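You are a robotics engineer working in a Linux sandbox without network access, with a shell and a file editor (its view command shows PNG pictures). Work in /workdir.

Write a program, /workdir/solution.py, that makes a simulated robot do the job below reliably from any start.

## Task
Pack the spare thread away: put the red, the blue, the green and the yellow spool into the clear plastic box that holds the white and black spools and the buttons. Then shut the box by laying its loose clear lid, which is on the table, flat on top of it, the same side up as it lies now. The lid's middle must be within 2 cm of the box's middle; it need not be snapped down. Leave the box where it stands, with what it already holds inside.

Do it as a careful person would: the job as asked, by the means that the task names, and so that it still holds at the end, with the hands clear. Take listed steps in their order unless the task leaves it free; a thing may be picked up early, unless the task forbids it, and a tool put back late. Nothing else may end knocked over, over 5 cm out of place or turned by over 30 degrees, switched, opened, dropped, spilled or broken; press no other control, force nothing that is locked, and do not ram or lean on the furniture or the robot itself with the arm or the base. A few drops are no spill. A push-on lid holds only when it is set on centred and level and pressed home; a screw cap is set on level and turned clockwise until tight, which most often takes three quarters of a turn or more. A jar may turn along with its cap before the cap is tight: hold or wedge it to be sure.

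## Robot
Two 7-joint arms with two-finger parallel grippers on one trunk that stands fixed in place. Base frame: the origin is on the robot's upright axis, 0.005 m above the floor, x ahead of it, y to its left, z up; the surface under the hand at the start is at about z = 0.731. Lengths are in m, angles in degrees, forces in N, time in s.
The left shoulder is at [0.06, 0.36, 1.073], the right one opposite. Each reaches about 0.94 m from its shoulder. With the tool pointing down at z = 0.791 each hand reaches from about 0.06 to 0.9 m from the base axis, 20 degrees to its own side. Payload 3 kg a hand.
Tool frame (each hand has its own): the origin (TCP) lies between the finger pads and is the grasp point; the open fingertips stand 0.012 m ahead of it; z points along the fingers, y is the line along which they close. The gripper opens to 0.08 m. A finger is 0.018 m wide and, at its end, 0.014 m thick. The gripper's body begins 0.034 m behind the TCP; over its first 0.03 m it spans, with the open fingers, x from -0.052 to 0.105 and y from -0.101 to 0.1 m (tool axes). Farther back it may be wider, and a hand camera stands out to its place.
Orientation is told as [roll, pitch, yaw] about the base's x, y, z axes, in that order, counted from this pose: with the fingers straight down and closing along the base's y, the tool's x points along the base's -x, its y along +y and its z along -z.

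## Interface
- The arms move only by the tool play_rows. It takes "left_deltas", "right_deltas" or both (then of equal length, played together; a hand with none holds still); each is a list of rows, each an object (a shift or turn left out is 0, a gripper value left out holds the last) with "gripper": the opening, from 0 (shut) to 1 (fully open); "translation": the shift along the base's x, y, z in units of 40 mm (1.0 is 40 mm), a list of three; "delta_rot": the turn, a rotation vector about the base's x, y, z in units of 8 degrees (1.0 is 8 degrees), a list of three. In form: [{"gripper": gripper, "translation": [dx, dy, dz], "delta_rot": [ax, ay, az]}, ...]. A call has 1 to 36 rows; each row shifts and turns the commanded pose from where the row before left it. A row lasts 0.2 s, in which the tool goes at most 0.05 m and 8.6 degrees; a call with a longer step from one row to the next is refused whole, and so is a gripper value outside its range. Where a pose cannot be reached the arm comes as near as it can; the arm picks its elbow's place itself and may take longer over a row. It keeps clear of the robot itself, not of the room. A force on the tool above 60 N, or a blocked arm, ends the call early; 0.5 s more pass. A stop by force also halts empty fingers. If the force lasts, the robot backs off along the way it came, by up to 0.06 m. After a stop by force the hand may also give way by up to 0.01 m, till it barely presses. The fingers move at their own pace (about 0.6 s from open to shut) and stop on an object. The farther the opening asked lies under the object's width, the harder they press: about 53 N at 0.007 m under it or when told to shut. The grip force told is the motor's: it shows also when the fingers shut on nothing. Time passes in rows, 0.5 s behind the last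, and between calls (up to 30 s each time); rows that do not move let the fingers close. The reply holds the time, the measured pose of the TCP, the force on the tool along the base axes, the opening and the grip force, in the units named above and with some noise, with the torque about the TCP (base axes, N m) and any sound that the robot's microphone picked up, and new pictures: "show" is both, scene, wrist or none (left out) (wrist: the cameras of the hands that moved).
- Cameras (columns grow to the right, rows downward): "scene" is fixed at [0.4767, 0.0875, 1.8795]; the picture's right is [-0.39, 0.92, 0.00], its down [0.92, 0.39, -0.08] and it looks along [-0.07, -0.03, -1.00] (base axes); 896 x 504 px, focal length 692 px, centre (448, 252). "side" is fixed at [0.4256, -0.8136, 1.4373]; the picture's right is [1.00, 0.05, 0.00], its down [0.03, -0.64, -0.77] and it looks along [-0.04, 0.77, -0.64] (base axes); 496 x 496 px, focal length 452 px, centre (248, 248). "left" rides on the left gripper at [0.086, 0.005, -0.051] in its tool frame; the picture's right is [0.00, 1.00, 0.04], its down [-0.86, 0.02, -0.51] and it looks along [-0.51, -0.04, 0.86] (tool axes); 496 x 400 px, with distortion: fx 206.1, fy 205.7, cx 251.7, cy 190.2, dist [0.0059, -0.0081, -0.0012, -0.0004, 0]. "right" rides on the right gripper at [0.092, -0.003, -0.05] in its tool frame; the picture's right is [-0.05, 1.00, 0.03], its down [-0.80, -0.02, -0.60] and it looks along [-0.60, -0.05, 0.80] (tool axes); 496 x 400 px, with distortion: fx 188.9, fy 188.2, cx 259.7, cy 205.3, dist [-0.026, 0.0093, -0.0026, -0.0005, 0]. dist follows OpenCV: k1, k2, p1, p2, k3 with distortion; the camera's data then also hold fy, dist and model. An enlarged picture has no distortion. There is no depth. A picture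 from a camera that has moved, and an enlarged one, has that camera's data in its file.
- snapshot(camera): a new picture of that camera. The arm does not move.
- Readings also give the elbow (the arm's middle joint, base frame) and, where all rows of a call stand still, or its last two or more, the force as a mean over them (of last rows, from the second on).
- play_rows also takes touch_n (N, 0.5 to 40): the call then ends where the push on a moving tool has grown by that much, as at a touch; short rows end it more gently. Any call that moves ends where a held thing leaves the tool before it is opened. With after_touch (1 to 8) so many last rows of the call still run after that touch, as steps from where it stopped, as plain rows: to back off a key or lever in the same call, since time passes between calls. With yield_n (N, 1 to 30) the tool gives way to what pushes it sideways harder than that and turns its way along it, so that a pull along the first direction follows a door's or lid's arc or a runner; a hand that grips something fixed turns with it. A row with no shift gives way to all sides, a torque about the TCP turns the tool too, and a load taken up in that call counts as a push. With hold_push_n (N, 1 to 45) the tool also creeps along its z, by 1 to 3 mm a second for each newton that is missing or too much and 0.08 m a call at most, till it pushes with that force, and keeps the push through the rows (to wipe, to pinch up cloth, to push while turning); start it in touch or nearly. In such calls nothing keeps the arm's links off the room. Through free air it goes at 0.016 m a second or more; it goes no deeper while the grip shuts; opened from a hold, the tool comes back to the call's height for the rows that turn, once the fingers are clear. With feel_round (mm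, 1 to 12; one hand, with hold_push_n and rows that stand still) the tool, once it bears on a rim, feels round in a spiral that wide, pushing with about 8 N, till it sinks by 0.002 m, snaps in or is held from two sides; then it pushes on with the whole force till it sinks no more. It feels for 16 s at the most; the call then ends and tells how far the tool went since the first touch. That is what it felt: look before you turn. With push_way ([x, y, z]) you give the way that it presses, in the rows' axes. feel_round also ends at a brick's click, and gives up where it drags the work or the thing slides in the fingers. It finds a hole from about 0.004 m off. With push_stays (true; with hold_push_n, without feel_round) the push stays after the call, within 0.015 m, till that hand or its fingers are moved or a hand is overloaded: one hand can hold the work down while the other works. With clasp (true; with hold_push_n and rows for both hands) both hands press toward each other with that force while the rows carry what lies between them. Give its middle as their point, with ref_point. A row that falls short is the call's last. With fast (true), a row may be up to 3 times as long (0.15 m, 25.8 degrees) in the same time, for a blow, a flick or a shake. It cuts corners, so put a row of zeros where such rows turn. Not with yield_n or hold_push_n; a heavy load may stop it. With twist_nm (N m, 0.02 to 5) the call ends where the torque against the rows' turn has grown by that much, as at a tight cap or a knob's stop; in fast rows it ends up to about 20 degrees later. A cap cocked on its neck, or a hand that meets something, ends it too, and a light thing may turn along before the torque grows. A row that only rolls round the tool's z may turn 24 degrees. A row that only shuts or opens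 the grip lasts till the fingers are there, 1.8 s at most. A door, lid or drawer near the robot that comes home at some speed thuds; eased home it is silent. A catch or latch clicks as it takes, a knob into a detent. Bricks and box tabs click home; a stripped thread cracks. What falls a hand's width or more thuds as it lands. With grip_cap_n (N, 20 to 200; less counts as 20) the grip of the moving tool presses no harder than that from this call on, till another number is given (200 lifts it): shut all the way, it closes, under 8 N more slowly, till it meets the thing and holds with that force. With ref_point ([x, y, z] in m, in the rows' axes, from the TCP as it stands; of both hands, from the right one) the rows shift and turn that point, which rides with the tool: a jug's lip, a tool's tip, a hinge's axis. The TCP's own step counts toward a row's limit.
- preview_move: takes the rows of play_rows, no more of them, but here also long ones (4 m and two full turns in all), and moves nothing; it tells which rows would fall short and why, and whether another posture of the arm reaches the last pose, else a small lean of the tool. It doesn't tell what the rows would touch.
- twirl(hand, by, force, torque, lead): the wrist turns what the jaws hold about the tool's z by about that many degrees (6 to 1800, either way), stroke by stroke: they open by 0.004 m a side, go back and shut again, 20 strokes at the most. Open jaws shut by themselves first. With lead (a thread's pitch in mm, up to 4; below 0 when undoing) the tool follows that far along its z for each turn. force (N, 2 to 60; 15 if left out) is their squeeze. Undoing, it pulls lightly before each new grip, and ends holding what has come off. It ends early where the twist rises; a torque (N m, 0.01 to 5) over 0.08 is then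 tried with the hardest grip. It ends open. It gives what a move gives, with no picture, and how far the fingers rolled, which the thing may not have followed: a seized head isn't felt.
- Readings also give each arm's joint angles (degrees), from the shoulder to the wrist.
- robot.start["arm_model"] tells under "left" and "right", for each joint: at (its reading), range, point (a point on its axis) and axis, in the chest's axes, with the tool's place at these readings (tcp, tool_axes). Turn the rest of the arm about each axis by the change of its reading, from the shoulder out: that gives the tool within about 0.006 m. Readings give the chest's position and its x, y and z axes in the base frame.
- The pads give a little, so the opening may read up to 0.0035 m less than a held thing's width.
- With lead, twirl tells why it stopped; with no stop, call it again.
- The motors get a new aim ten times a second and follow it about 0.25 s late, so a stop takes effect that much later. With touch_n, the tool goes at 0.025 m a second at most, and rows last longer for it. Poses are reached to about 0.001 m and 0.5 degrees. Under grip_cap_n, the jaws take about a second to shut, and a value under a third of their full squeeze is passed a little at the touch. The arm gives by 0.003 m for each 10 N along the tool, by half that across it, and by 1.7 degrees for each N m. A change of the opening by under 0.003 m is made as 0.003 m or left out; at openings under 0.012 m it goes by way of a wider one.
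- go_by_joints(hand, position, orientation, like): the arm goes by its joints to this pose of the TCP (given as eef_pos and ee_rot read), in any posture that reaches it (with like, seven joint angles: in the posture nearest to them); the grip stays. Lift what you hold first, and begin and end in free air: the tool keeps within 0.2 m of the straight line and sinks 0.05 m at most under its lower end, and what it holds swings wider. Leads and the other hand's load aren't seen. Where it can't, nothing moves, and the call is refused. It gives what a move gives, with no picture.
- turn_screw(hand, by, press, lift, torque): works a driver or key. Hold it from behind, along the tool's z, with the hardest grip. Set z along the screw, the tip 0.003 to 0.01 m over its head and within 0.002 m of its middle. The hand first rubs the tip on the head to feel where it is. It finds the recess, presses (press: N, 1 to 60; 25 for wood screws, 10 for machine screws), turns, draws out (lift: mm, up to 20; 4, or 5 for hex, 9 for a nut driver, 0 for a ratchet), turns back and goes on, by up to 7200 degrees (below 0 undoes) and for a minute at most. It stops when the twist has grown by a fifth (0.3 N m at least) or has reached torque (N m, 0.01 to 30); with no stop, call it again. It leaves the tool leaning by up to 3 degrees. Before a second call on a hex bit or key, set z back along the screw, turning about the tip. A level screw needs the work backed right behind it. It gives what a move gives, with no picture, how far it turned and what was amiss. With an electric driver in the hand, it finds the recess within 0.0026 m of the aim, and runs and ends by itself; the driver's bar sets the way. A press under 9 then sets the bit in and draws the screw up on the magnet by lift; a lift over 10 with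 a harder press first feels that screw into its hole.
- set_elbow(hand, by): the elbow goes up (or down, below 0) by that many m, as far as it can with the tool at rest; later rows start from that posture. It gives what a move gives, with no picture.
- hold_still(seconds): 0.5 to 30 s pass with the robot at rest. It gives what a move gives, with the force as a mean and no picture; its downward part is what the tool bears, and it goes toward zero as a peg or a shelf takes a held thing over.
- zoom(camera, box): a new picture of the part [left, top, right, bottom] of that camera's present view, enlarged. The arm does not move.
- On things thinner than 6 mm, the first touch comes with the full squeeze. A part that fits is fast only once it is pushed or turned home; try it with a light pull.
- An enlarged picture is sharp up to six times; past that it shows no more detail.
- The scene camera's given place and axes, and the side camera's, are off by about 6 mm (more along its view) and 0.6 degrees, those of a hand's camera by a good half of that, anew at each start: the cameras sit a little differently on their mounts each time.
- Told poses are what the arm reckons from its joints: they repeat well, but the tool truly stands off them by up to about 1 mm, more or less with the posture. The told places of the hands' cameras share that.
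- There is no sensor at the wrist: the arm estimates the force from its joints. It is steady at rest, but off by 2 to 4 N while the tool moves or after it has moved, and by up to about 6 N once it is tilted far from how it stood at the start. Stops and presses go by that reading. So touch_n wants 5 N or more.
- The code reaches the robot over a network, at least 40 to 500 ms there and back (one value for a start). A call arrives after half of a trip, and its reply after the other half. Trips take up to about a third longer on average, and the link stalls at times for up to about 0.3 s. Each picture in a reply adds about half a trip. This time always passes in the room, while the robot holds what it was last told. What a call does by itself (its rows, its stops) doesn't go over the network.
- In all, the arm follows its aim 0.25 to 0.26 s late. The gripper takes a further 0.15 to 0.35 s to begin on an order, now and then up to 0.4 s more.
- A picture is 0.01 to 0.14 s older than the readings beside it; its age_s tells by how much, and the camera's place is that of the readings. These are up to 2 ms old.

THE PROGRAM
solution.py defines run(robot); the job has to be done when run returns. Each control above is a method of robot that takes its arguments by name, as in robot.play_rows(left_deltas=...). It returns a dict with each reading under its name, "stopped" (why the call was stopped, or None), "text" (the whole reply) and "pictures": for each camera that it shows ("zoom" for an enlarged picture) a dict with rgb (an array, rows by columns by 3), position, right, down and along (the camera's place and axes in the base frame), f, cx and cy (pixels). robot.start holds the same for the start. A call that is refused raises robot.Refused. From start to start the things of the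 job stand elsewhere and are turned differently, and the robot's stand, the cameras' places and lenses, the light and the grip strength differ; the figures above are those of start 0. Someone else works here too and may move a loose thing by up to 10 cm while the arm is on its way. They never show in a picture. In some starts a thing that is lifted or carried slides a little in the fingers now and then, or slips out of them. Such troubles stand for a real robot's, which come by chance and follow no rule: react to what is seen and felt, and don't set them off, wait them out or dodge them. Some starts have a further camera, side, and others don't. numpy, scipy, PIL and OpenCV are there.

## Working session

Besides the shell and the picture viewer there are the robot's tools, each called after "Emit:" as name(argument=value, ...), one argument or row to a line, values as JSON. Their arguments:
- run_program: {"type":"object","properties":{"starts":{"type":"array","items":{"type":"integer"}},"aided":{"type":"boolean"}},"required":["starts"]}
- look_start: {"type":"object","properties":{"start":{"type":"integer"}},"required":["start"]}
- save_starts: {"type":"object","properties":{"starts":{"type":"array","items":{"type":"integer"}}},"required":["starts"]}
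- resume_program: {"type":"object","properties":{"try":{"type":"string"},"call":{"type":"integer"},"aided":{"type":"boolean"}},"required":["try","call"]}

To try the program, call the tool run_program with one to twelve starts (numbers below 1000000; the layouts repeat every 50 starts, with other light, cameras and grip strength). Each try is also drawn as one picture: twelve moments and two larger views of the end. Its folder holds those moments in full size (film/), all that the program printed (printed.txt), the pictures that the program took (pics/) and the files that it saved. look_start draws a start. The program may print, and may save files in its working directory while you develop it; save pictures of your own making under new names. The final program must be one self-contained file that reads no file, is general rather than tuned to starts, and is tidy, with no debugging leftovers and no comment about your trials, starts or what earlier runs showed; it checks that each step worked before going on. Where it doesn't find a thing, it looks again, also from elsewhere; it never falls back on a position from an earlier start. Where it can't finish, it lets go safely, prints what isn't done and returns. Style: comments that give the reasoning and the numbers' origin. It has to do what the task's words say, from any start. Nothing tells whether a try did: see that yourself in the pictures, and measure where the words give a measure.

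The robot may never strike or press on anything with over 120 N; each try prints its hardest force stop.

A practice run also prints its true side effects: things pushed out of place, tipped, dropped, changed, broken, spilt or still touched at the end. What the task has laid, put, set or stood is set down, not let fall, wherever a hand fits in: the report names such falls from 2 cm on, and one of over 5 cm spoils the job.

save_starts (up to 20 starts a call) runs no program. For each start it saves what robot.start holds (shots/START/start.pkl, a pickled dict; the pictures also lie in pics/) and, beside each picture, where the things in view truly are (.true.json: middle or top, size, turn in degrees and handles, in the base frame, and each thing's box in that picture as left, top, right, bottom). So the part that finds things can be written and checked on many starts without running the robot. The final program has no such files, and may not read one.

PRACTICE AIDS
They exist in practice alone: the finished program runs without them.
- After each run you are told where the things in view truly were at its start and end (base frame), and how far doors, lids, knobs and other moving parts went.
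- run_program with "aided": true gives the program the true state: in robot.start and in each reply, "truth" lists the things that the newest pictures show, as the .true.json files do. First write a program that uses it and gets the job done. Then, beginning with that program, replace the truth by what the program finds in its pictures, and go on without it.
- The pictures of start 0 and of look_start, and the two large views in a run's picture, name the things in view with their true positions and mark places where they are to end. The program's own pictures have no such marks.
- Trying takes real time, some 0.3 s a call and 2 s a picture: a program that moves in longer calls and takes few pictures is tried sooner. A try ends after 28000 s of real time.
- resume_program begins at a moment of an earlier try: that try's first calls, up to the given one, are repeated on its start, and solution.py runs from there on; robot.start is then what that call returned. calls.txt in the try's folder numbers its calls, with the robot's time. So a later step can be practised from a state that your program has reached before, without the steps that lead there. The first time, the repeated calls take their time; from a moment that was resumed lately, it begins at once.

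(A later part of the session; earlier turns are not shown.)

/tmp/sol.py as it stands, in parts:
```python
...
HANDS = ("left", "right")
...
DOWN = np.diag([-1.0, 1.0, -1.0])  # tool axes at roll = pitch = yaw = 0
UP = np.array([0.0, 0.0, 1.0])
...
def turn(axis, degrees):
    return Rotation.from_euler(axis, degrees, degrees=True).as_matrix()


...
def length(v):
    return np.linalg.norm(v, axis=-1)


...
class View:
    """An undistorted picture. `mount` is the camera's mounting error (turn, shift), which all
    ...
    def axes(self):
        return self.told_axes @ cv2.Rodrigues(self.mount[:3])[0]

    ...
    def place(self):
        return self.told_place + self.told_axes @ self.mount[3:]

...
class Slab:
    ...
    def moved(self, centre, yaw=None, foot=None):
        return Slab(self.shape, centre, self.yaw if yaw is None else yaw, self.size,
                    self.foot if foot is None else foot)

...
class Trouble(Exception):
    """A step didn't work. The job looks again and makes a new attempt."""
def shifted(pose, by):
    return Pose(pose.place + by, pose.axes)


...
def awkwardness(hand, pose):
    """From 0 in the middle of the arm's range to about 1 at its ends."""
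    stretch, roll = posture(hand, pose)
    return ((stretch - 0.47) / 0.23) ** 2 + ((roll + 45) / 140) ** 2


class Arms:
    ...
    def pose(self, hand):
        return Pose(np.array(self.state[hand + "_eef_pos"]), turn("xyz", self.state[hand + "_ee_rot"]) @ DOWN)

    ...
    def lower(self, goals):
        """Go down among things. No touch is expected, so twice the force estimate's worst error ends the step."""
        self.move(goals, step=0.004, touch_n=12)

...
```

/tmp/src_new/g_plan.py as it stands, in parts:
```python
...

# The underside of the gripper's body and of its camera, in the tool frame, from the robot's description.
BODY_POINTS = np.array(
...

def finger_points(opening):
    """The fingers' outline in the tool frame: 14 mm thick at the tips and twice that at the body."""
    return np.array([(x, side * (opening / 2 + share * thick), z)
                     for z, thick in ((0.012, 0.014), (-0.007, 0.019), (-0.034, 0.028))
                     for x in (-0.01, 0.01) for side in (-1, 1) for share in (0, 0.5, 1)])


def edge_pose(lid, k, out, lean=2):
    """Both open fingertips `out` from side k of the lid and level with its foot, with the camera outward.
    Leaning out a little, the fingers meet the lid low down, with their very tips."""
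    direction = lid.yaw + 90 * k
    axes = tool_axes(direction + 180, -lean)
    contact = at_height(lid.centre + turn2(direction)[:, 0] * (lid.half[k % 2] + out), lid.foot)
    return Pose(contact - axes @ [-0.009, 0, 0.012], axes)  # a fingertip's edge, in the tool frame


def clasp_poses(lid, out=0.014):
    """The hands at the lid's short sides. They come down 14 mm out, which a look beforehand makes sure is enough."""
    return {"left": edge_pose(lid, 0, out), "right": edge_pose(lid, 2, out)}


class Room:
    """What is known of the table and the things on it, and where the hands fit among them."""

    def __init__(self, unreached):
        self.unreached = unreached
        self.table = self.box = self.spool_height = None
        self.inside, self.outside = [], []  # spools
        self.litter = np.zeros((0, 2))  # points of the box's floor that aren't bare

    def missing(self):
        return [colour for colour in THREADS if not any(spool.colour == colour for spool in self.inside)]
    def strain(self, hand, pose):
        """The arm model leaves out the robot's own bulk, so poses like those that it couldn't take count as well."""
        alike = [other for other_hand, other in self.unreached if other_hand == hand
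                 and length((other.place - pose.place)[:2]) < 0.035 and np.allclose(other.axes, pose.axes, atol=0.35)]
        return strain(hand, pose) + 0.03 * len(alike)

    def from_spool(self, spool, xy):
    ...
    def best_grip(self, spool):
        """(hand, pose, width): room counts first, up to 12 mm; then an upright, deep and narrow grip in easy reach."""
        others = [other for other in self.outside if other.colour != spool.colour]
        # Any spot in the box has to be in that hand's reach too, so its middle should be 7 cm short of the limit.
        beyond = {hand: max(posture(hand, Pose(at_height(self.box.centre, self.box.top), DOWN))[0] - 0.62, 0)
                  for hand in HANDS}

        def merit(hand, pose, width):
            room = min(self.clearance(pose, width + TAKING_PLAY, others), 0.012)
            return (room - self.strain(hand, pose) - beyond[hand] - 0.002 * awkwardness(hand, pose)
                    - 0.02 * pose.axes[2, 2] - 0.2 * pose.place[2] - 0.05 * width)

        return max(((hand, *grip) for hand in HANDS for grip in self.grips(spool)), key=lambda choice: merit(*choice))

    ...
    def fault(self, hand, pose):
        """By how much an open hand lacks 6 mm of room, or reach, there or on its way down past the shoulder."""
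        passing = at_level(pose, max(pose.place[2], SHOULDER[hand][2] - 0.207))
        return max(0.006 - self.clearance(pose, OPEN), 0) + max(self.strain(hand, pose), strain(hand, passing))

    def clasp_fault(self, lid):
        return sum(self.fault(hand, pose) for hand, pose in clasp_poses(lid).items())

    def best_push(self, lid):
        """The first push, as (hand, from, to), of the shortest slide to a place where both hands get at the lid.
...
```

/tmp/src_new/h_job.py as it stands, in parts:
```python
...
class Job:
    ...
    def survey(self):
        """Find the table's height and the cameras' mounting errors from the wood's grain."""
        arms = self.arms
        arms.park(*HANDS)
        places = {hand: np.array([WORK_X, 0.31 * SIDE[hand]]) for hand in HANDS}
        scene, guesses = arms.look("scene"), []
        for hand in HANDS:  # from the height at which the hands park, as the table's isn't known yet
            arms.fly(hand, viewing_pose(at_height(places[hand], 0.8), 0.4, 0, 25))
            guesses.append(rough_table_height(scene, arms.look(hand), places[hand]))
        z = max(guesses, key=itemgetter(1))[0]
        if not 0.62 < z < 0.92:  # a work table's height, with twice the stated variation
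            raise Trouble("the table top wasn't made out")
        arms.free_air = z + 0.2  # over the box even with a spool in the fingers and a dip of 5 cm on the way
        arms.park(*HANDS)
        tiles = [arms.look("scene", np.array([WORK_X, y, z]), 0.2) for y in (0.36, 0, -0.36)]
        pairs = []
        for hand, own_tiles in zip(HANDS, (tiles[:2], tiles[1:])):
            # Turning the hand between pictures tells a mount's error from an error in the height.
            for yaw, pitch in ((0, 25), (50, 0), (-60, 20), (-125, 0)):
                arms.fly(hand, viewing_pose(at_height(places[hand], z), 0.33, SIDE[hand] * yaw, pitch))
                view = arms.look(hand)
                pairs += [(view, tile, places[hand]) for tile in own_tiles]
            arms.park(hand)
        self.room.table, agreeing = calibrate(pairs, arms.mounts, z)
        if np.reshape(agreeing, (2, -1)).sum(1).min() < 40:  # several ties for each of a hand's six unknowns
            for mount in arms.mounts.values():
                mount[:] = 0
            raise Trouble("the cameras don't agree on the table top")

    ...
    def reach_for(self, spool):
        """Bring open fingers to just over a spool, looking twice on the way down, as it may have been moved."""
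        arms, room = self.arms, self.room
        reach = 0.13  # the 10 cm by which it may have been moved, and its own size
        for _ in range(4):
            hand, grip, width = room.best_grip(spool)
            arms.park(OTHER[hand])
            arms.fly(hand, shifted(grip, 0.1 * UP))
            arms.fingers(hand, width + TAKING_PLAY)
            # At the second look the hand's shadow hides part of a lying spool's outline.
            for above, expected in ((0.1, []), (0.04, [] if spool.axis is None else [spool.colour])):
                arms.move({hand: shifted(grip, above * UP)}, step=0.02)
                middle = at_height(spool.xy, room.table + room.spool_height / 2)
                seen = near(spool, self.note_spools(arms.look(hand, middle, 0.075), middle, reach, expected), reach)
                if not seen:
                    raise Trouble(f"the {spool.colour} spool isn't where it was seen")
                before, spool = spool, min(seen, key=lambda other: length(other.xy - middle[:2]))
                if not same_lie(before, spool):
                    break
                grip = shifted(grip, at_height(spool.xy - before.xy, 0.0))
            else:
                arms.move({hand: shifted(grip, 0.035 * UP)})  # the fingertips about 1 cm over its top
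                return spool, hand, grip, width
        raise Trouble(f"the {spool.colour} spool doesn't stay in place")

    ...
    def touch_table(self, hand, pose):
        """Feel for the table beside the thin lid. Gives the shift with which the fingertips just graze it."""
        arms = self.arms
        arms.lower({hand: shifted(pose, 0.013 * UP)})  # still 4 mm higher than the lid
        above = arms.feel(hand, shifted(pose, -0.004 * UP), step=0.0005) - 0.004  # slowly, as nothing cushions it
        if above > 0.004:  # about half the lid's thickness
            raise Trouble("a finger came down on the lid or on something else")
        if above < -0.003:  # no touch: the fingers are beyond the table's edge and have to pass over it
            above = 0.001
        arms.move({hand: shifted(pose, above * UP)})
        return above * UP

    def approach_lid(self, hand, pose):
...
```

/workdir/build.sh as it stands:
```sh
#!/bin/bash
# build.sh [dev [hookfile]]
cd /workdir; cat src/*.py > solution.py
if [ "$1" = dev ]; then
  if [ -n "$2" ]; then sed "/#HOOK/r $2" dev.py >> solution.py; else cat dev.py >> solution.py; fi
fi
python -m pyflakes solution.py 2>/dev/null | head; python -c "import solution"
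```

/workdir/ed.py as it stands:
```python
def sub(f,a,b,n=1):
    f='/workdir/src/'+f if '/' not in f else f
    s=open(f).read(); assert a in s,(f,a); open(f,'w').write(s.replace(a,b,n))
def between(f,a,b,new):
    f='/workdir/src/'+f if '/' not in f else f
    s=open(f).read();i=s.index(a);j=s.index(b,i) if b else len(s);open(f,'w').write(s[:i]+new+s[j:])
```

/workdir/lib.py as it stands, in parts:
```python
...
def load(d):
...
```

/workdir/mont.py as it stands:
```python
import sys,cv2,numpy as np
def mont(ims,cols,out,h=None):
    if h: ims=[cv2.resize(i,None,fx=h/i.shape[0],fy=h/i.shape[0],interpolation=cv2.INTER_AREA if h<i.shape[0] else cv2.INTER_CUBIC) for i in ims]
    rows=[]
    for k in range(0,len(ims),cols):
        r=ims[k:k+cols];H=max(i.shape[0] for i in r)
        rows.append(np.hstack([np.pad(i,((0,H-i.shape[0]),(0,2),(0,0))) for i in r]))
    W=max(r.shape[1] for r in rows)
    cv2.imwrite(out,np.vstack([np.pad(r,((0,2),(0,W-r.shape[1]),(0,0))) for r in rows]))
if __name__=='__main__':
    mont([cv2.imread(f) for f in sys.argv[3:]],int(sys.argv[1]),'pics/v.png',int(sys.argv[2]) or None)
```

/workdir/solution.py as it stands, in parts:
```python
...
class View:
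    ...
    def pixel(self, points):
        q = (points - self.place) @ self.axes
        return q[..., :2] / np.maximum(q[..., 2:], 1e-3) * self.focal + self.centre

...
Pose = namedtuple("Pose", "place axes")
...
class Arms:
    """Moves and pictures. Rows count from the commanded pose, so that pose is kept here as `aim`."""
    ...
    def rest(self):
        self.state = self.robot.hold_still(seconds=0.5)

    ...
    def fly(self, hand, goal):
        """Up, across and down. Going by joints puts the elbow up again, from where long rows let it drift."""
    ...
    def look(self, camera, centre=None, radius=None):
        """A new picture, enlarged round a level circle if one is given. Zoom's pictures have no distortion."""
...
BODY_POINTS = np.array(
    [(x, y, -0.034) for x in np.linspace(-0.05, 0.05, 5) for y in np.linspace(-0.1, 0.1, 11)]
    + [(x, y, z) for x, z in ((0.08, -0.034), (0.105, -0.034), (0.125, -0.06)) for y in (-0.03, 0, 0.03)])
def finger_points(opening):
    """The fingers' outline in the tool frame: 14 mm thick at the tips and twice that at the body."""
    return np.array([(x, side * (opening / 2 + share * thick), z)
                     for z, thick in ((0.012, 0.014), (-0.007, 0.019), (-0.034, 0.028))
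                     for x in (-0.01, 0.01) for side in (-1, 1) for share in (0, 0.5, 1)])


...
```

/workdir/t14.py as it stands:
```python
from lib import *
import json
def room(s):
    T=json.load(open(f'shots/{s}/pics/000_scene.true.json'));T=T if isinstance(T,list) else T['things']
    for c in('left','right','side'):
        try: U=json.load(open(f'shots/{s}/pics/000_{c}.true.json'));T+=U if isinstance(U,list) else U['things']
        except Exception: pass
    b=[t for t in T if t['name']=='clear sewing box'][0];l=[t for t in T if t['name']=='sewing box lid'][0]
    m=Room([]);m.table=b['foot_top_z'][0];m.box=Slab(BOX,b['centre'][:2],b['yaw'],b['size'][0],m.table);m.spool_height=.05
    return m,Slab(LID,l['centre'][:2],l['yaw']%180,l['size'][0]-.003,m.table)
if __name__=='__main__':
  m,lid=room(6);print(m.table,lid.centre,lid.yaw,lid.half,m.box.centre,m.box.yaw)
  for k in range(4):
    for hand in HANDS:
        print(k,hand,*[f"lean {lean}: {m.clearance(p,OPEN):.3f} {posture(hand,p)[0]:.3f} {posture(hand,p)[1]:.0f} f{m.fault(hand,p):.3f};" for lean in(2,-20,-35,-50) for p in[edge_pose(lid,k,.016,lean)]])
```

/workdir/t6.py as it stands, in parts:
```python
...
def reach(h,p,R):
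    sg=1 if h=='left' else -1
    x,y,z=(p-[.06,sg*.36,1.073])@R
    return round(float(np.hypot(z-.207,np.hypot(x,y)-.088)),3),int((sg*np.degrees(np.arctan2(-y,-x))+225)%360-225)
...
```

```bash
cd /workdir && python - <<'E'
from ed import *
sub('src/g_plan.py','''        self.litter = np.zeros((0, 2))  # points of the box's floor that aren't bare
''','''        self.litter = np.zeros((0, 2))  # points of the box's floor that aren't bare
        self.blind = []  # grips on the way to which the spool didn't show
''')
sub('src/g_plan.py','''        """(hand, pose, width): room counts first, up to 12 mm; then an upright, deep and narrow grip in easy reach."""
''','''        """(hand, pose, width): room counts first, up to 12 mm; then an upright, deep and narrow grip in easy reach.
        Where the spool didn't show from one side, the camera goes to another, which has another background."""
''')
sub('src/g_plan.py','''            return (room - self.strain(hand, pose) - beyond[hand] - 0.002 * awkwardness(hand, pose)
                    - 0.02 * pose.axes[2, 2] - 0.2 * pose.place[2] - 0.05 * width)
''','''            blind = sum(alike(pose, other, 1.0) for other in self.blind)
            return (room - self.strain(hand, pose) - beyond[hand] - 0.002 * awkwardness(hand, pose) - 0.004 * blind
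                    - 0.02 * pose.axes[2, 2] - 0.2 * pose.place[2] - 0.05 * width)
''')
sub('src/g_plan.py','''        alike = [other for other_hand, other in self.unreached if other_hand == hand
                 and length((other.place - pose.place)[:2]) < 0.035 and np.allclose(other.axes, pose.axes, atol=0.35)]
        return strain(hand, pose) + 0.03 * len(alike)
''','''        failed = sum(alike(pose, other, 0.35) for other_hand, other in self.unreached if other_hand == hand)
        return strain(hand, pose) + 0.03 * failed
''')
sub('src/g_plan.py','''def edge_pose(''','''def alike(a, b, radians):
    """Whether two poses are over the same spot, to about a hand's thickness, and are turned alike."""
    return length((a.place - b.place)[:2]) < 0.035 and np.allclose(a.axes, b.axes, atol=radians)


def edge_pose(''')
E
cat > t37.py <<'E'
from t14 import *
from multiprocessing import Pool
def f(s):
    m,lid=room(s);r=f'{s} box {m.box.centre.round(2)} {m.box.yaw:.0f} lid {lid.centre.round(2)} {lid.yaw:.0f} f{m.clasp_fault(lid):.3f}'
    for _ in range(4):
        p=m.best_push(lid)
        if not p: break
        way=(p[2].place-p[1].place)[:2];way=way*(1-.016/length(way));lid=lid.moved(lid.centre+way)
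        r+=f' | {p[0][0]} {way.round(2)} pf{m.fault(p[0],p[1])+m.fault(p[0],p[2]):.3f} f{m.clasp_fault(lid):.3f}'
    return r
if __name__=='__main__': print('\n'.join(Pool(2).map(f,range(40))))
E
python t37.py; grep -E "best_push|lid_path|find_lid|feel|STOP" runs/029_start32/log.txt | tail -12 | cut -c1-200; ls runs/029_start32 runs/029_start32/film
```

```text
0 box [0.49 0.1 ] -87 lid [ 0.39 -0.36] 93 f0.000
1 box [ 0.48 -0.06] 78 lid [ 0.41 -0.4 ] 86 f0.041 | r [-0.   -0.06] pf0.000 f0.000
2 box [0.47 0.06] -178 lid [ 0.35 -0.38] 84 f0.000
3 box [0.42 0.03] -9 lid [ 0.33 -0.35] 86 f0.019 | l [-0.   -0.04] pf0.000 f0.000
4 box [0.49 0.1 ] -94 lid [ 0.35 -0.37] 86 f0.000
5 box [0.48 0.12] -107 lid [ 0.43 -0.26] 95 f0.000
6 box [ 0.41 -0.02] -122 lid [ 0.34 -0.33] 86 f0.068 | r [ 0.04 -0.  ] pf0.000 f0.050 | r [-0.01 -0.08] pf0.000 f0.000
7 box [ 0.45 -0.05] 93 lid [ 0.34 -0.47] 86 f0.000
8 box [ 0.43 -0.07] 7 lid [ 0.38 -0.36] 91 f0.032 | r [ 0.   -0.06] pf0.000 f0.000
9 box [0.5 0.1] -112 lid [ 0.41 -0.39] 89 f0.000
10 box [0.48 0.04] -121 lid [ 0.36 -0.44] 84 f0.000
11 box [ 0.55 -0.04] 6 lid [ 0.5  -0.36] 94 f0.022 | r [ 0.   -0.03] pf0.000 f0.000
12 box [0.43 0.06] -71 lid [ 0.4 -0.4] 95 f0.000
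13 box [0.51 0.21] 86 lid [ 0.43 -0.3 ] 95 f0.000
14 box [0.45 0.05] -48 lid [ 0.39 -0.4 ] 90 f0.000
15 box [0.53 0.15] 37 lid [ 0.43 -0.33] 84 f0.000
16 box [0.55 0.12] -96 lid [ 0.4  -0.33] 84 f0.000
17 box [0.47 0.01] -61 lid [ 0.47 -0.28] 96 f0.055 | r [ 0.01 -0.09] pf0.000 f0.000
18 box [0.67 0.08] -87 lid [ 0.58 -0.44] 93 f0.056 | r [-0.    0.07] pf0.000 f0.000
19 box [0.45 0.14] -130 lid [ 0.4  -0.29] 90 f0.000
20 box [0.51 0.01] 84 lid [ 0.44 -0.3 ] 88 f0.032 | r [-0.   -0.06] pf0.001 f0.000
21 box [ 0.51 -0.1 ] -85 lid [ 0.42 -0.39] 88 f0.022 | r [-0.   -0.08] pf0.000 f0.016
22 box [0.53 0.14] 81 lid [ 0.4  -0.35] 86 f0.000
23 box [0.47 0.22] -10 lid [ 0.36 -0.37] 86 f0.000
24 box [0.59 0.22] -98 lid [ 0.46 -0.27] 89 f0.000
25 box [0.52 0.27] -73 lid [ 0.47 -0.25] 95 f0.000
26 box [ 0.52 -0.01] 154 lid [ 0.42 -0.44] 85 f0.000
27 box [0.55 0.02] 99 lid [ 0.46 -0.26] 93 f0.013 | r [ 0.   -0.02] pf0.001 f0.000
28 box [0.45 0.02] -22 lid [ 0.37 -0.35] 88 f0.000
29 box [0.46 0.12] 178 lid [ 0.36 -0.42] 86 f0.000
30 box [0.44 0.12] -98 lid [ 0.35 -0.38] 88 f0.000
31 box [ 0.55 -0.06] 109 lid [ 0.47 -0.44] 94 f0.000
32 box [ 0.55 -0.08] 81 lid [ 0.56 -0.47] 95 f0.068 | r [-0.01  0.06] pf0.000 f0.055
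33 box [0.49 0.22] -105 lid [ 0.44 -0.3 ] 95 f0.000
34 box [0.48 0.21] 79 lid [ 0.4  -0.31] 90 f0.000
35 box [0.56 0.19] -87 lid [ 0.47 -0.34] 93 f0.000
36 box [0.45 0.01] -126 lid [ 0.4  -0.38] 94 f0.002
37 box [0.45 0.23] 32 lid [ 0.44 -0.31] 95 f0.000
38 box [0.46 0.09] 117 lid [ 0.44 -0.3 ] 92 f0.000
39 box [0.5  0.24] -85 lid [ 0.45 -0.23] 95 f0.000
204|394.7 STOP play_rows stopped in row 30 (left hand): the force on the tool changed by as much as was asked; the commanded 
204|394.7 [48] feel l [-0.5, -0.0, 4.8] [-2.0, -0.3, 1.0] 0.0799
207|405.1 STOP play_rows stopped in row 29 (right hand): the force on the tool changed by as much as was asked; the commanded
207|405.1 [48] feel r [0.0, 0.1, 4.8] [-1.4, 0.5, 1.0] 0.0799
213|412.9 [48] lid_path [0.55, -0.409] [0.549, -0.289] [0.549, -0.08] -14 0.016 fault 0.052
268|516.6 [59] find_lid ('err', [0.4, 0.0, 0.5, -3.2])
268|516.6 [59] best_push 0.063 None
284|547.2 STOP play_rows stopped in row 32 (left hand): the force on the tool changed by as much as was asked; the commanded 
284|547.2 [63] feel l [-0.2, -0.3, 4.7] [-2.1, 0.3, 2.2] 0.0799
287|558.1 STOP play_rows stopped in row 32 (right hand): the force on the tool changed by as much as was asked; the commanded
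287|558.1 [63] feel r [0.4, -0.0, 4.7] [0.1, 0.6, 1.5] 0.0799
292|564.9 [63] lid_path [0.548, -0.409] [0.548, -0.294] [0.547, -0.093] -13 0.015 fault 0.063
runs/029_start32:
calls.txt
film
film.png
log.pkl
log.txt
pics
printed.txt
solution.py

runs/029_start32/film:
00_0s.png
01_27s.png
02_55s.png
03_91s.png
04_122s.png
05_159s.png
06_211s.png
07_265s.png
08_336s.png
09_417s.png
10_515s.png
11_611s.png
```

```bash
cd /workdir && cp solution.py /tmp/solution_dev.py && cat src/*.py > solution.py && cat >> solution.py <<'E'


def run(robot):
    import pickle
    arms = Arms(robot)
    arms.mounts["side"] = np.zeros(6)
    side = robot.start["pictures"]["side"]
    along, eye = np.array(side["along"]), np.array(side["position"])
    # tool y along the line of sight, so the picture is the hand's x-z outline
    sight = along * 0.9 - np.array(side["down"]) * 0.15
    sight /= length(sight)
    x = -np.array(side["right"]); x -= sight * (x @ sight); x /= length(x)
    axes = np.c_[x, sight, np.cross(x, sight)]
    pose = Pose(eye + 0.6 * sight - axes @ [0.06, 0, -0.05], axes)
    arms.free_air = 1.0
    arms.fly("right", pose)
    arms.rest()
    v = arms.look("side", eye + 0.6 * sight, 0.17)
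    p = arms.pose("right")
    g = np.stack(np.meshgrid(np.arange(-0.08, 0.18, 0.0003), [0], np.arange(-0.16, 0.03, 0.0003), indexing="ij"), -1)[:, 0]
    px = v.pixel(g @ p.axes.T + p.place).astype(np.float32)
    im = np.ascontiguousarray(cv2.remap(v.rgb, px, None, cv2.INTER_LINEAR).transpose(1, 0, 2)[..., ::-1])
    im = np.uint8(255 * (im / 255) ** 0.6)
    for X in np.arange(-0.06, 0.17, 0.02):
        for Z in np.arange(-0.14, 0.021, 0.02):
            cv2.circle(im, (int((X + .08) / .0003), int((Z + .16) / .0003)), 1, (0, 255, 255), -1)
    for q in np.r_[BODY_POINTS, finger_points(0.08)]:
        cv2.circle(im, (int((q[0] + .08) / .0003), int((q[2] + .16) / .0003)), 3, (0, 0, 255), -1)
    cv2.imwrite("hand.png", im)
E
```

```text
(no output)
```

Emit:
run_program(
  starts=[0],
  aided=true,
)

```text
start 0: the program ran to its end; ended at 4 s after 3 calls; force stops 0; side effects: none; picture: runs/031_start0/film.png
truly, at the start (base frame, m): thread spool middle [0.442, 0.45, 0.756], turned -69.0 degrees; clear sewing box middle [0.488, 0.099, 0.767], turned -87.0 degrees; thread spool middle [0.351, 0.429, 0.756], turned 15.0 degrees; thread spool middle [0.36, 0.21, 0.756], turned 68.0 degrees; thread spool middle [0.538, 0.345, 0.756], turned -36.0 degrees; sewing box lid middle [0.394, -0.355, 0.735], turned -87.0 degrees; lid middle [0.826, -0.081, 0.846], turned -113.0 degrees; cleaning brush middle [0.678, 0.002, 0.739], turned 3.0 degrees; small steel dish middle [0.688, -0.083, 0.745], turned -68.0 degrees; thread spool middle [0.507, 0.1, 0.76], turned -87.0 degrees; coat button middle [0.506, 0.024, 0.736], turned -87.0 degrees; cross-head screwdriver middle [0.653, 0.067, 0.736], turned 7.0 degrees; coat button middle [0.504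, 0.056, 0.736], turned -87.0 degrees; star screwdriver middle [0.666, 0.092, 0.736], turned 4.0 degrees; coat button middle [0.462, 0.022, 0.736], turned -87.0 degrees; coat button middle [0.461, 0.054, 0.736], turned -87.0 degrees
truly, at the end (base frame, m): thread spool middle [0.442, 0.45, 0.756], turned -69.0 degrees; clear sewing box middle [0.488, 0.099, 0.767], turned -87.0 degrees; thread spool middle [0.351, 0.429, 0.756], turned 15.0 degrees; thread spool middle [0.36, 0.21, 0.756], turned 68.0 degrees; thread spool middle [0.538, 0.345, 0.756], turned -36.0 degrees; sewing box lid middle [0.394, -0.355, 0.735], turned -87.0 degrees; red test lead plug middle [0.668, -0.3, 0.767], turned -87.0 degrees; black test lead plug middle [0.667, -0.269, 0.767], turned -87.0 degrees; thread spool middle [0.452, 0.136, 0.76], turned -87.0 degrees; multimeter dial middle [0.719, -0.282, 0.764], turned to 0.0 degrees (shut 0.0, open 100.0); multimeter middle [0.72, -0.282, 0.745], turned -87.0 degrees; scrap circuit board middle [0.644, 0.303, 0.736], turned -103.0 degrees; scrap tray middle [0.656, 0.355, 0.745], turned -103.0 degrees; thread spool middle [0.507, 0.1, 0.76], turned -87.0 degrees; scrap circuit board middle [0.656, 0.356, 0.736], turned -103.0 degrees; scrap circuit board middle [0.668, 0.409, 0.736], turned -103.0 degrees
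truly, parts that move: multimeter dial turns from 0 (shut) to 100 (open) degrees: 0 at the start, 0 to 0 on the way, 0 at the end
```

View /workdir/runs/031_start0/hand.png

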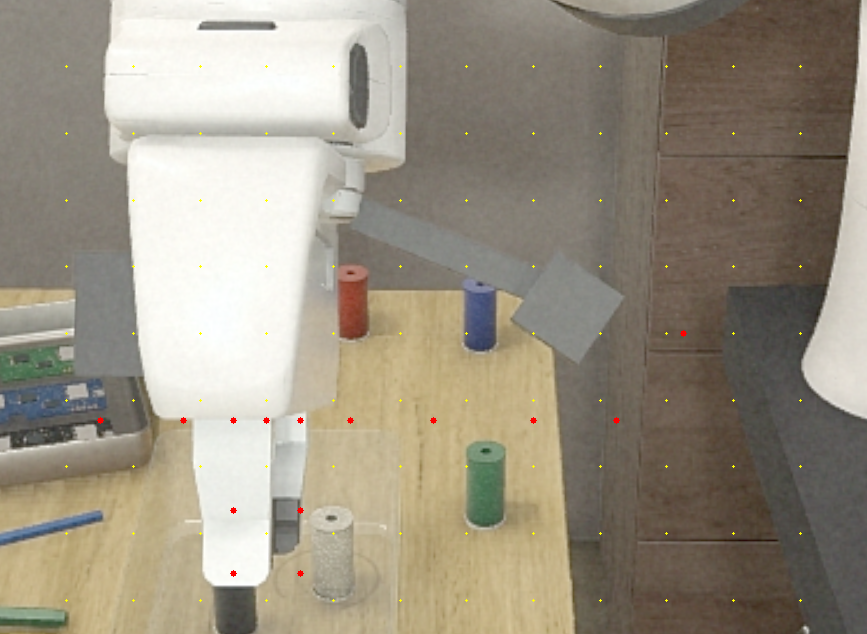

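```bash
cd /workdir && ./build.sh; cat hook_slip.py
```

```text
    Room.missing=lambda m:[]
    K=dict(n=0,case=None,lid=0,path=0)
    _fl=Job.find_lid;_lp=Room.lid_path;_sq=Job.squeeze
    CASES={(.528,.140):'off',(.591,.220):9,(.533,.152):6,(.545,.117):'turn',(.453,.140):1,(.519,-.011):8}
    def fl(j):
        K['case']=CASES[min(CASES,key=lambda c:length(j.room.box.centre-c))]
        l=_fl(j);K['lid']+=1
        return l.moved(l.centre+[.02,-.06]) if K['lid']==1 and K['case']==1 else l
    def lp(m,l):
        P=_lp(m,l);K['path']+=1;K['n']=0
        if K['path']==1 and K['case']=='off': P[-1]=P[-1].moved(P[-1].centre+[.018,-.025])
        if K['path']==1 and K['case']=='turn': P[-1]=P[-1].moved(P[-1].centre+[-.015,0],P[-1].yaw+12)
        return P
    def sq(j,l,i):
        K['n']+=1
        if K['path']==1 and K['n']-1==K['case']:
            a=j.arms;u=at_height(turn2(l.yaw)[:,0],0.)
            a.move({h:shifted(a.aim[h],SIDE[h]*.012*u) for h in HANDS});spy.p('LID DROPPED')
        return _sq(j,l,i)
    Job.find_lid=fl;Room.lid_path=lp;Job.squeeze=sq
```

```bash
cd /workdir && cat > t38.py <<'E'
from lib import *
R={h:[] for h in HANDS}
for d in glob.glob('shots/*/start.pkl'):
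    s=pickle.load(open(d,'rb'))
    for h in HANDS:
        A=turn("xyz",s[h+"_ee_rot"])@DOWN;p=s['pictures'][h]
        R[h].append(np.r_[(np.array(p['position'])-s[h+'_eef_pos'])@A,np.array(p['along'])@A])
for h in HANDS: a=np.array(R[h]);print(h,len(a),a.min(0),a.max(0),a.mean(0),sep='\n')
E
python t38.py
```

```text
left
40
[ 0.0838 -0.0059 -0.0531 -0.6307 -0.0676  0.776 ]
[ 0.0972  0.0058 -0.0463 -0.4974  0.0695  0.8674]
[ 0.0895  0.0005 -0.0496 -0.5701  0.0021  0.819 ]
right
40
[ 0.0826 -0.0061 -0.0549 -0.633  -0.0638  0.7713]
[ 0.0949  0.0062 -0.0481 -0.4941  0.0669  0.8683]
[ 0.0891  0.0002 -0.0512 -0.5642 -0.0132  0.8234]
```

```bash
cd /workdir && cat > t39.py <<'E'
from lib import *
ims=[]
for n,cam in ((0,'scene'),(3,'scene'),(5,'scene'),(0,'side')):
    s=pickle.load(open(f'shots/{n}/start.pkl','rb'));v=View(s['pictures'][cam],np.zeros(6))
    for h in HANDS:
        A=turn("xyz",s[h+"_ee_rot"])@DOWN;P=np.array(s[h+'_eef_pos'])
        g=np.stack(np.meshgrid(np.arange(-0.02, 0.16, 0.0008),np.arange(-.09,.09,.0008),[-.068],indexing="ij"), -1)[:,:,0]
        im=np.ascontiguousarray(cv2.remap(v.rgb,v.pixel(g@A.T+P).astype(np.float32),None,cv2.INTER_CUBIC).clip(0,255).astype(np.uint8)[...,::-1])
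        for y in(-.03,.03): cv2.circle(im,(int((y+.09)/.0008),int(.13/.0008)),2,(0,0,255),-1)
        ims.append(im)
cv2.imwrite('pics/v.png',np.vstack([np.hstack(ims[:4]),np.hstack(ims[4:])]))
E
python t39.py
```

```text
(no output)
```

View /workdir/pics/v.png

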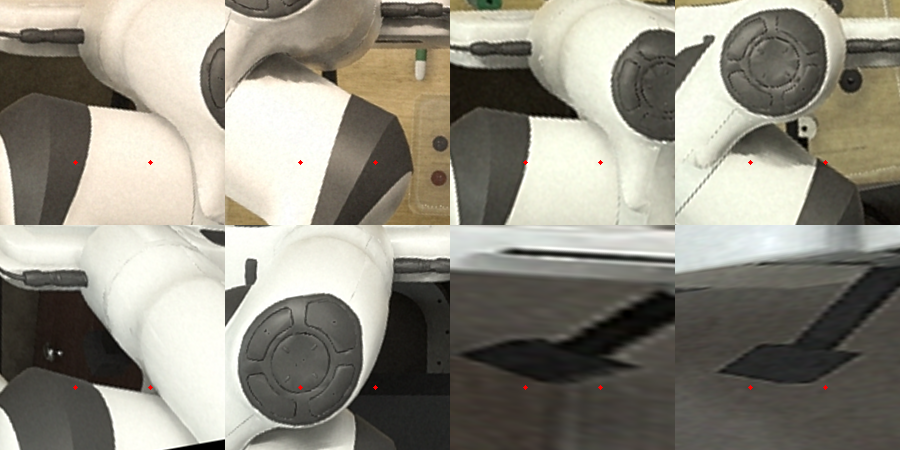

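View /workdir/runs/029_start32/film/09_417s.png

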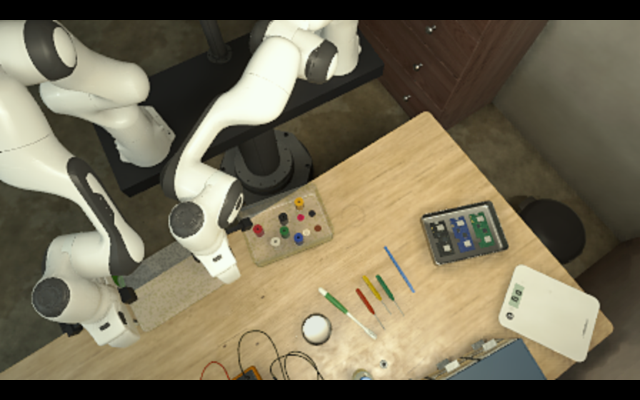

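```bash
cd /workdir && python - <<'E'
from ed import *
between('g_plan.py','# The underside of the gripper','def finger_points','''# The underside of the gripper's body, from the robot's description, and of its camera: a tilted cube of 25 mm whose
# seat varies by 7 mm. Both are in the tool frame.
BODY_POINTS = np.array(
    [(x, y, -0.034) for x in np.linspace(-0.05, 0.05, 5) for y in np.linspace(-0.1, 0.1, 11)]
    + [(x, y, z) for x, z in ((0.075, -0.055), (0.1, -0.046), (0.115, -0.064)) for y in (-0.02, 0, 0.02)])


''')
between('g_plan.py','def clasp_poses','class Room','''def clasp_poses(lid, out=0.014):
    """The hands at the lid's short sides. They come down 14 mm out, which a look beforehand makes sure is enough.
    A hand that has far to reach leans out more. At 14 degrees its fingers still meet the lid halfway up."""
    def lean(hand, k):
        return min((2, 8, 14), key=lambda degrees: round(strain(hand, edge_pose(lid, k, 0, degrees)), 3))

    return {hand: edge_pose(lid, k, out, lean(hand, k)) for hand, k in zip(HANDS, (0, 2))}


''')
sub('h_job.py','''        arms = self.arms
        arms.lower({hand: shifted(pose, 0.013 * UP)})  # still 4 mm higher than the lid
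''','''        arms = self.arms
        heel = max(-0.018 * pose.axes[2, 0], 0)  # leaning out, a finger touches with its outer edge first
        pose = shifted(pose, heel * UP)
        arms.lower({hand: shifted(pose, 0.013 * UP)})  # still 4 mm higher than the lid
''')
sub('h_job.py','''        return above * UP
''','''        return (heel + above) * UP
''')
sub('h_job.py','''                if not seen:
                    raise Trouble(f"the {spool.colour} spool isn't where''','''                if not seen:
                    room.blind.append(grip)
                    raise Trouble(f"the {spool.colour} spool isn't where''')
E
sed -i "s/    return r$/    P=m.lid_path(lid);ln=lambda at:''.join(str(round(np.degrees(np.arcsin(-p.axes[2,0]))-2)\/\/6) for p in clasp_poses(at).values())\n    return r+f' room {m.clearance(clasp_poses(lid)[\"left\"],OPEN):.3f} st {posture(\"left\",clasp_poses(lid,-.006)[\"left\"])[0]:.3f} turn {P[-1].yaw-lid.yaw:.0f} '+' '.join(map(ln,[lid]+P)).replace('00','.')/" t37.py; time python t37.py
```

```text
0 box [0.49 0.1 ] -87 lid [ 0.39 -0.36] 93 f0.000 room 0.096 st 0.605 turn 0 . . . . . . . . . . . . .
1 box [ 0.48 -0.06] 78 lid [ 0.41 -0.4 ] 86 f0.028 | r [-0.   -0.05] pf0.000 f0.000 room 0.014 st 0.680 turn -8 . . . . . . . . . . . . .
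2 box [0.47 0.06] -178 lid [ 0.35 -0.38] 84 f0.000 room 0.090 st 0.591 turn 98 01 . . . . . . . . . . . .
3 box [0.42 0.03] -9 lid [ 0.33 -0.35] 86 f0.000 room 0.045 st 0.558 turn 85 02 02 . . . . . . . . . . .
4 box [0.49 0.1 ] -94 lid [ 0.35 -0.37] 86 f0.000 room 0.125 st 0.608 turn 0 . 01 . . . . . . . . . . .
5 box [0.48 0.12] -107 lid [ 0.43 -0.26] 95 f0.000 room 0.036 st 0.550 turn -22 . . . . . . . . . . . . .
6 box [ 0.41 -0.02] -122 lid [ 0.34 -0.33] 86 f0.041 | r [ 0.04 -0.  ] pf0.000 f0.046 | r [-0.01 -0.08] pf0.000 f0.000 room 0.008 st 0.641 turn -28 . . . . . . . . . . . . .
7 box [ 0.45 -0.05] 93 lid [ 0.34 -0.47] 86 f0.000 room 0.032 st 0.669 turn 7 . . . . . . . . . . . . .
8 box [ 0.43 -0.07] 7 lid [ 0.38 -0.36] 91 f0.030 | r [ 0.   -0.05] pf0.000 f0.000 room 0.010 st 0.649 turn 96 . . . . . . . . . . . . .
9 box [0.5 0.1] -112 lid [ 0.41 -0.39] 89 f0.000 room 0.120 st 0.626 turn -21 . . . . . . . . . . . . .
10 box [0.48 0.04] -121 lid [ 0.36 -0.44] 84 f0.000 room 0.105 st 0.652 turn -25 . . . . . . . . . . . . .
11 box [ 0.55 -0.04] 6 lid [ 0.5  -0.36] 94 f0.011 | r [ 0.   -0.02] pf0.000 f0.000 room 0.013 st 0.683 turn 92 . . . . . . . . . . . . .
12 box [0.43 0.06] -71 lid [ 0.4 -0.4] 95 f0.000 room 0.056 st 0.619 turn 14 . . . . . . . . . . . . .
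13 box [0.51 0.21] 86 lid [ 0.43 -0.3 ] 95 f0.000 room 0.132 st 0.574 turn -9 . . . . . . . . . . . . .
14 box [0.45 0.05] -48 lid [ 0.39 -0.4 ] 90 f0.000 room 0.081 st 0.625 turn 42 . . . . . . . . . . . . .
15 box [0.53 0.15] 37 lid [ 0.43 -0.33] 84 f0.000 room 0.117 st 0.610 turn -47 . . . . . . . . . . . . .
16 box [0.55 0.12] -96 lid [ 0.4  -0.33] 84 f0.000 room 0.117 st 0.611 turn 0 . . . . . . . . . . . . .
17 box [0.47 0.01] -61 lid [ 0.47 -0.28] 96 f0.044 | r [ 0.01 -0.08] pf0.000 f0.000 room 0.006 st 0.656 turn 23 . . . . . . . . . . . . .
18 box [0.67 0.08] -87 lid [ 0.58 -0.44] 93 f0.023 | r [-0.    0.03] pf0.000 f0.000 room 0.090 st 0.705 turn 0 20 20 10 . . . . . . . . . .
19 box [0.45 0.14] -130 lid [ 0.4  -0.29] 90 f0.000 room 0.060 st 0.560 turn -40 . . . . . . . . . . . . .
20 box [0.51 0.01] 84 lid [ 0.44 -0.3 ] 88 f0.026 | r [-0.   -0.05] pf0.001 f0.000 room 0.014 st 0.629 turn -4 . . . . . . . . . . . . .
21 box [ 0.51 -0.1 ] -85 lid [ 0.42 -0.39] 88 f0.012 | r [-0.   -0.09] pf0.000 f0.000 room 0.012 st 0.699 turn 7 20 20 10 . . . . . . . . . .
22 box [0.53 0.14] 81 lid [ 0.4  -0.35] 86 f0.000 room 0.132 st 0.623 turn -5 . . . . . . . . . . . . .
23 box [0.47 0.22] -10 lid [ 0.36 -0.37] 86 f0.000 room 0.132 st 0.594 turn -96 . . . . . . . . . . . . .
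24 box [0.59 0.22] -98 lid [ 0.46 -0.27] 89 f0.000 room 0.132 st 0.584 turn -7 . . . . . . . . . . . . .
25 box [0.52 0.27] -73 lid [ 0.47 -0.25] 95 f0.000 room 0.132 st 0.558 turn 12 . . . . . . . . . . . . .
26 box [ 0.52 -0.01] 154 lid [ 0.42 -0.44] 85 f0.000 room 0.099 st 0.679 turn 69 . . . . . . . . . . . . .
27 box [0.55 0.02] 99 lid [ 0.46 -0.26] 93 f0.013 | r [ 0.   -0.02] pf0.001 f0.000 room 0.013 st 0.589 turn 6 . . . . . . . . . . . . .
28 box [0.45 0.02] -22 lid [ 0.37 -0.35] 88 f0.000 room 0.071 st 0.602 turn 70 . . . . . . . . . . . . .
29 box [0.46 0.12] 178 lid [ 0.36 -0.42] 86 f0.000 room 0.132 st 0.635 turn 92 . . . . . . . . . . . . .
30 box [0.44 0.12] -98 lid [ 0.35 -0.38] 88 f0.000 room 0.132 st 0.598 turn -6 . . . . . . . . . . . . .
31 box [ 0.55 -0.06] 109 lid [ 0.47 -0.44] 94 f0.000 room 0.029 st 0.678 turn 15 10 . . . . . . . . . . . .
32 box [ 0.55 -0.08] 81 lid [ 0.56 -0.47] 95 f0.033 room -0.007 st 0.727 turn -14 20 20 20 10 . . . . . . . . .
33 box [0.49 0.22] -105 lid [ 0.44 -0.3 ] 95 f0.000 room 0.132 st 0.562 turn -20 . . . . . . . . . . . . .
34 box [0.48 0.21] 79 lid [ 0.4  -0.31] 90 f0.000 room 0.132 st 0.574 turn -11 . . . . . . . . . . . . .
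35 box [0.56 0.19] -87 lid [ 0.47 -0.34] 93 f0.000 room 0.132 st 0.612 turn 0 . . . . . . . . . . . . .
36 box [0.45 0.01] -126 lid [ 0.4  -0.38] 94 f0.000 room 0.018 st 0.611 turn -40 . . . . . . . . . . . . .
37 box [0.45 0.23] 32 lid [ 0.44 -0.31] 95 f0.000 room 0.132 st 0.570 turn -63 . . . . . . . . . . . . .
38 box [0.46 0.09] 117 lid [ 0.44 -0.3 ] 92 f0.000 room 0.012 st 0.581 turn 25 . . . . . . . . . . . . .
39 box [0.5  0.24] -85 lid [ 0.45 -0.23] 95 f0.000 room 0.117 st 0.540 turn 0 . . . . . . . . . . . . .
real	0m16.358s
user	0m29.730s
sys	0m0.067s
```

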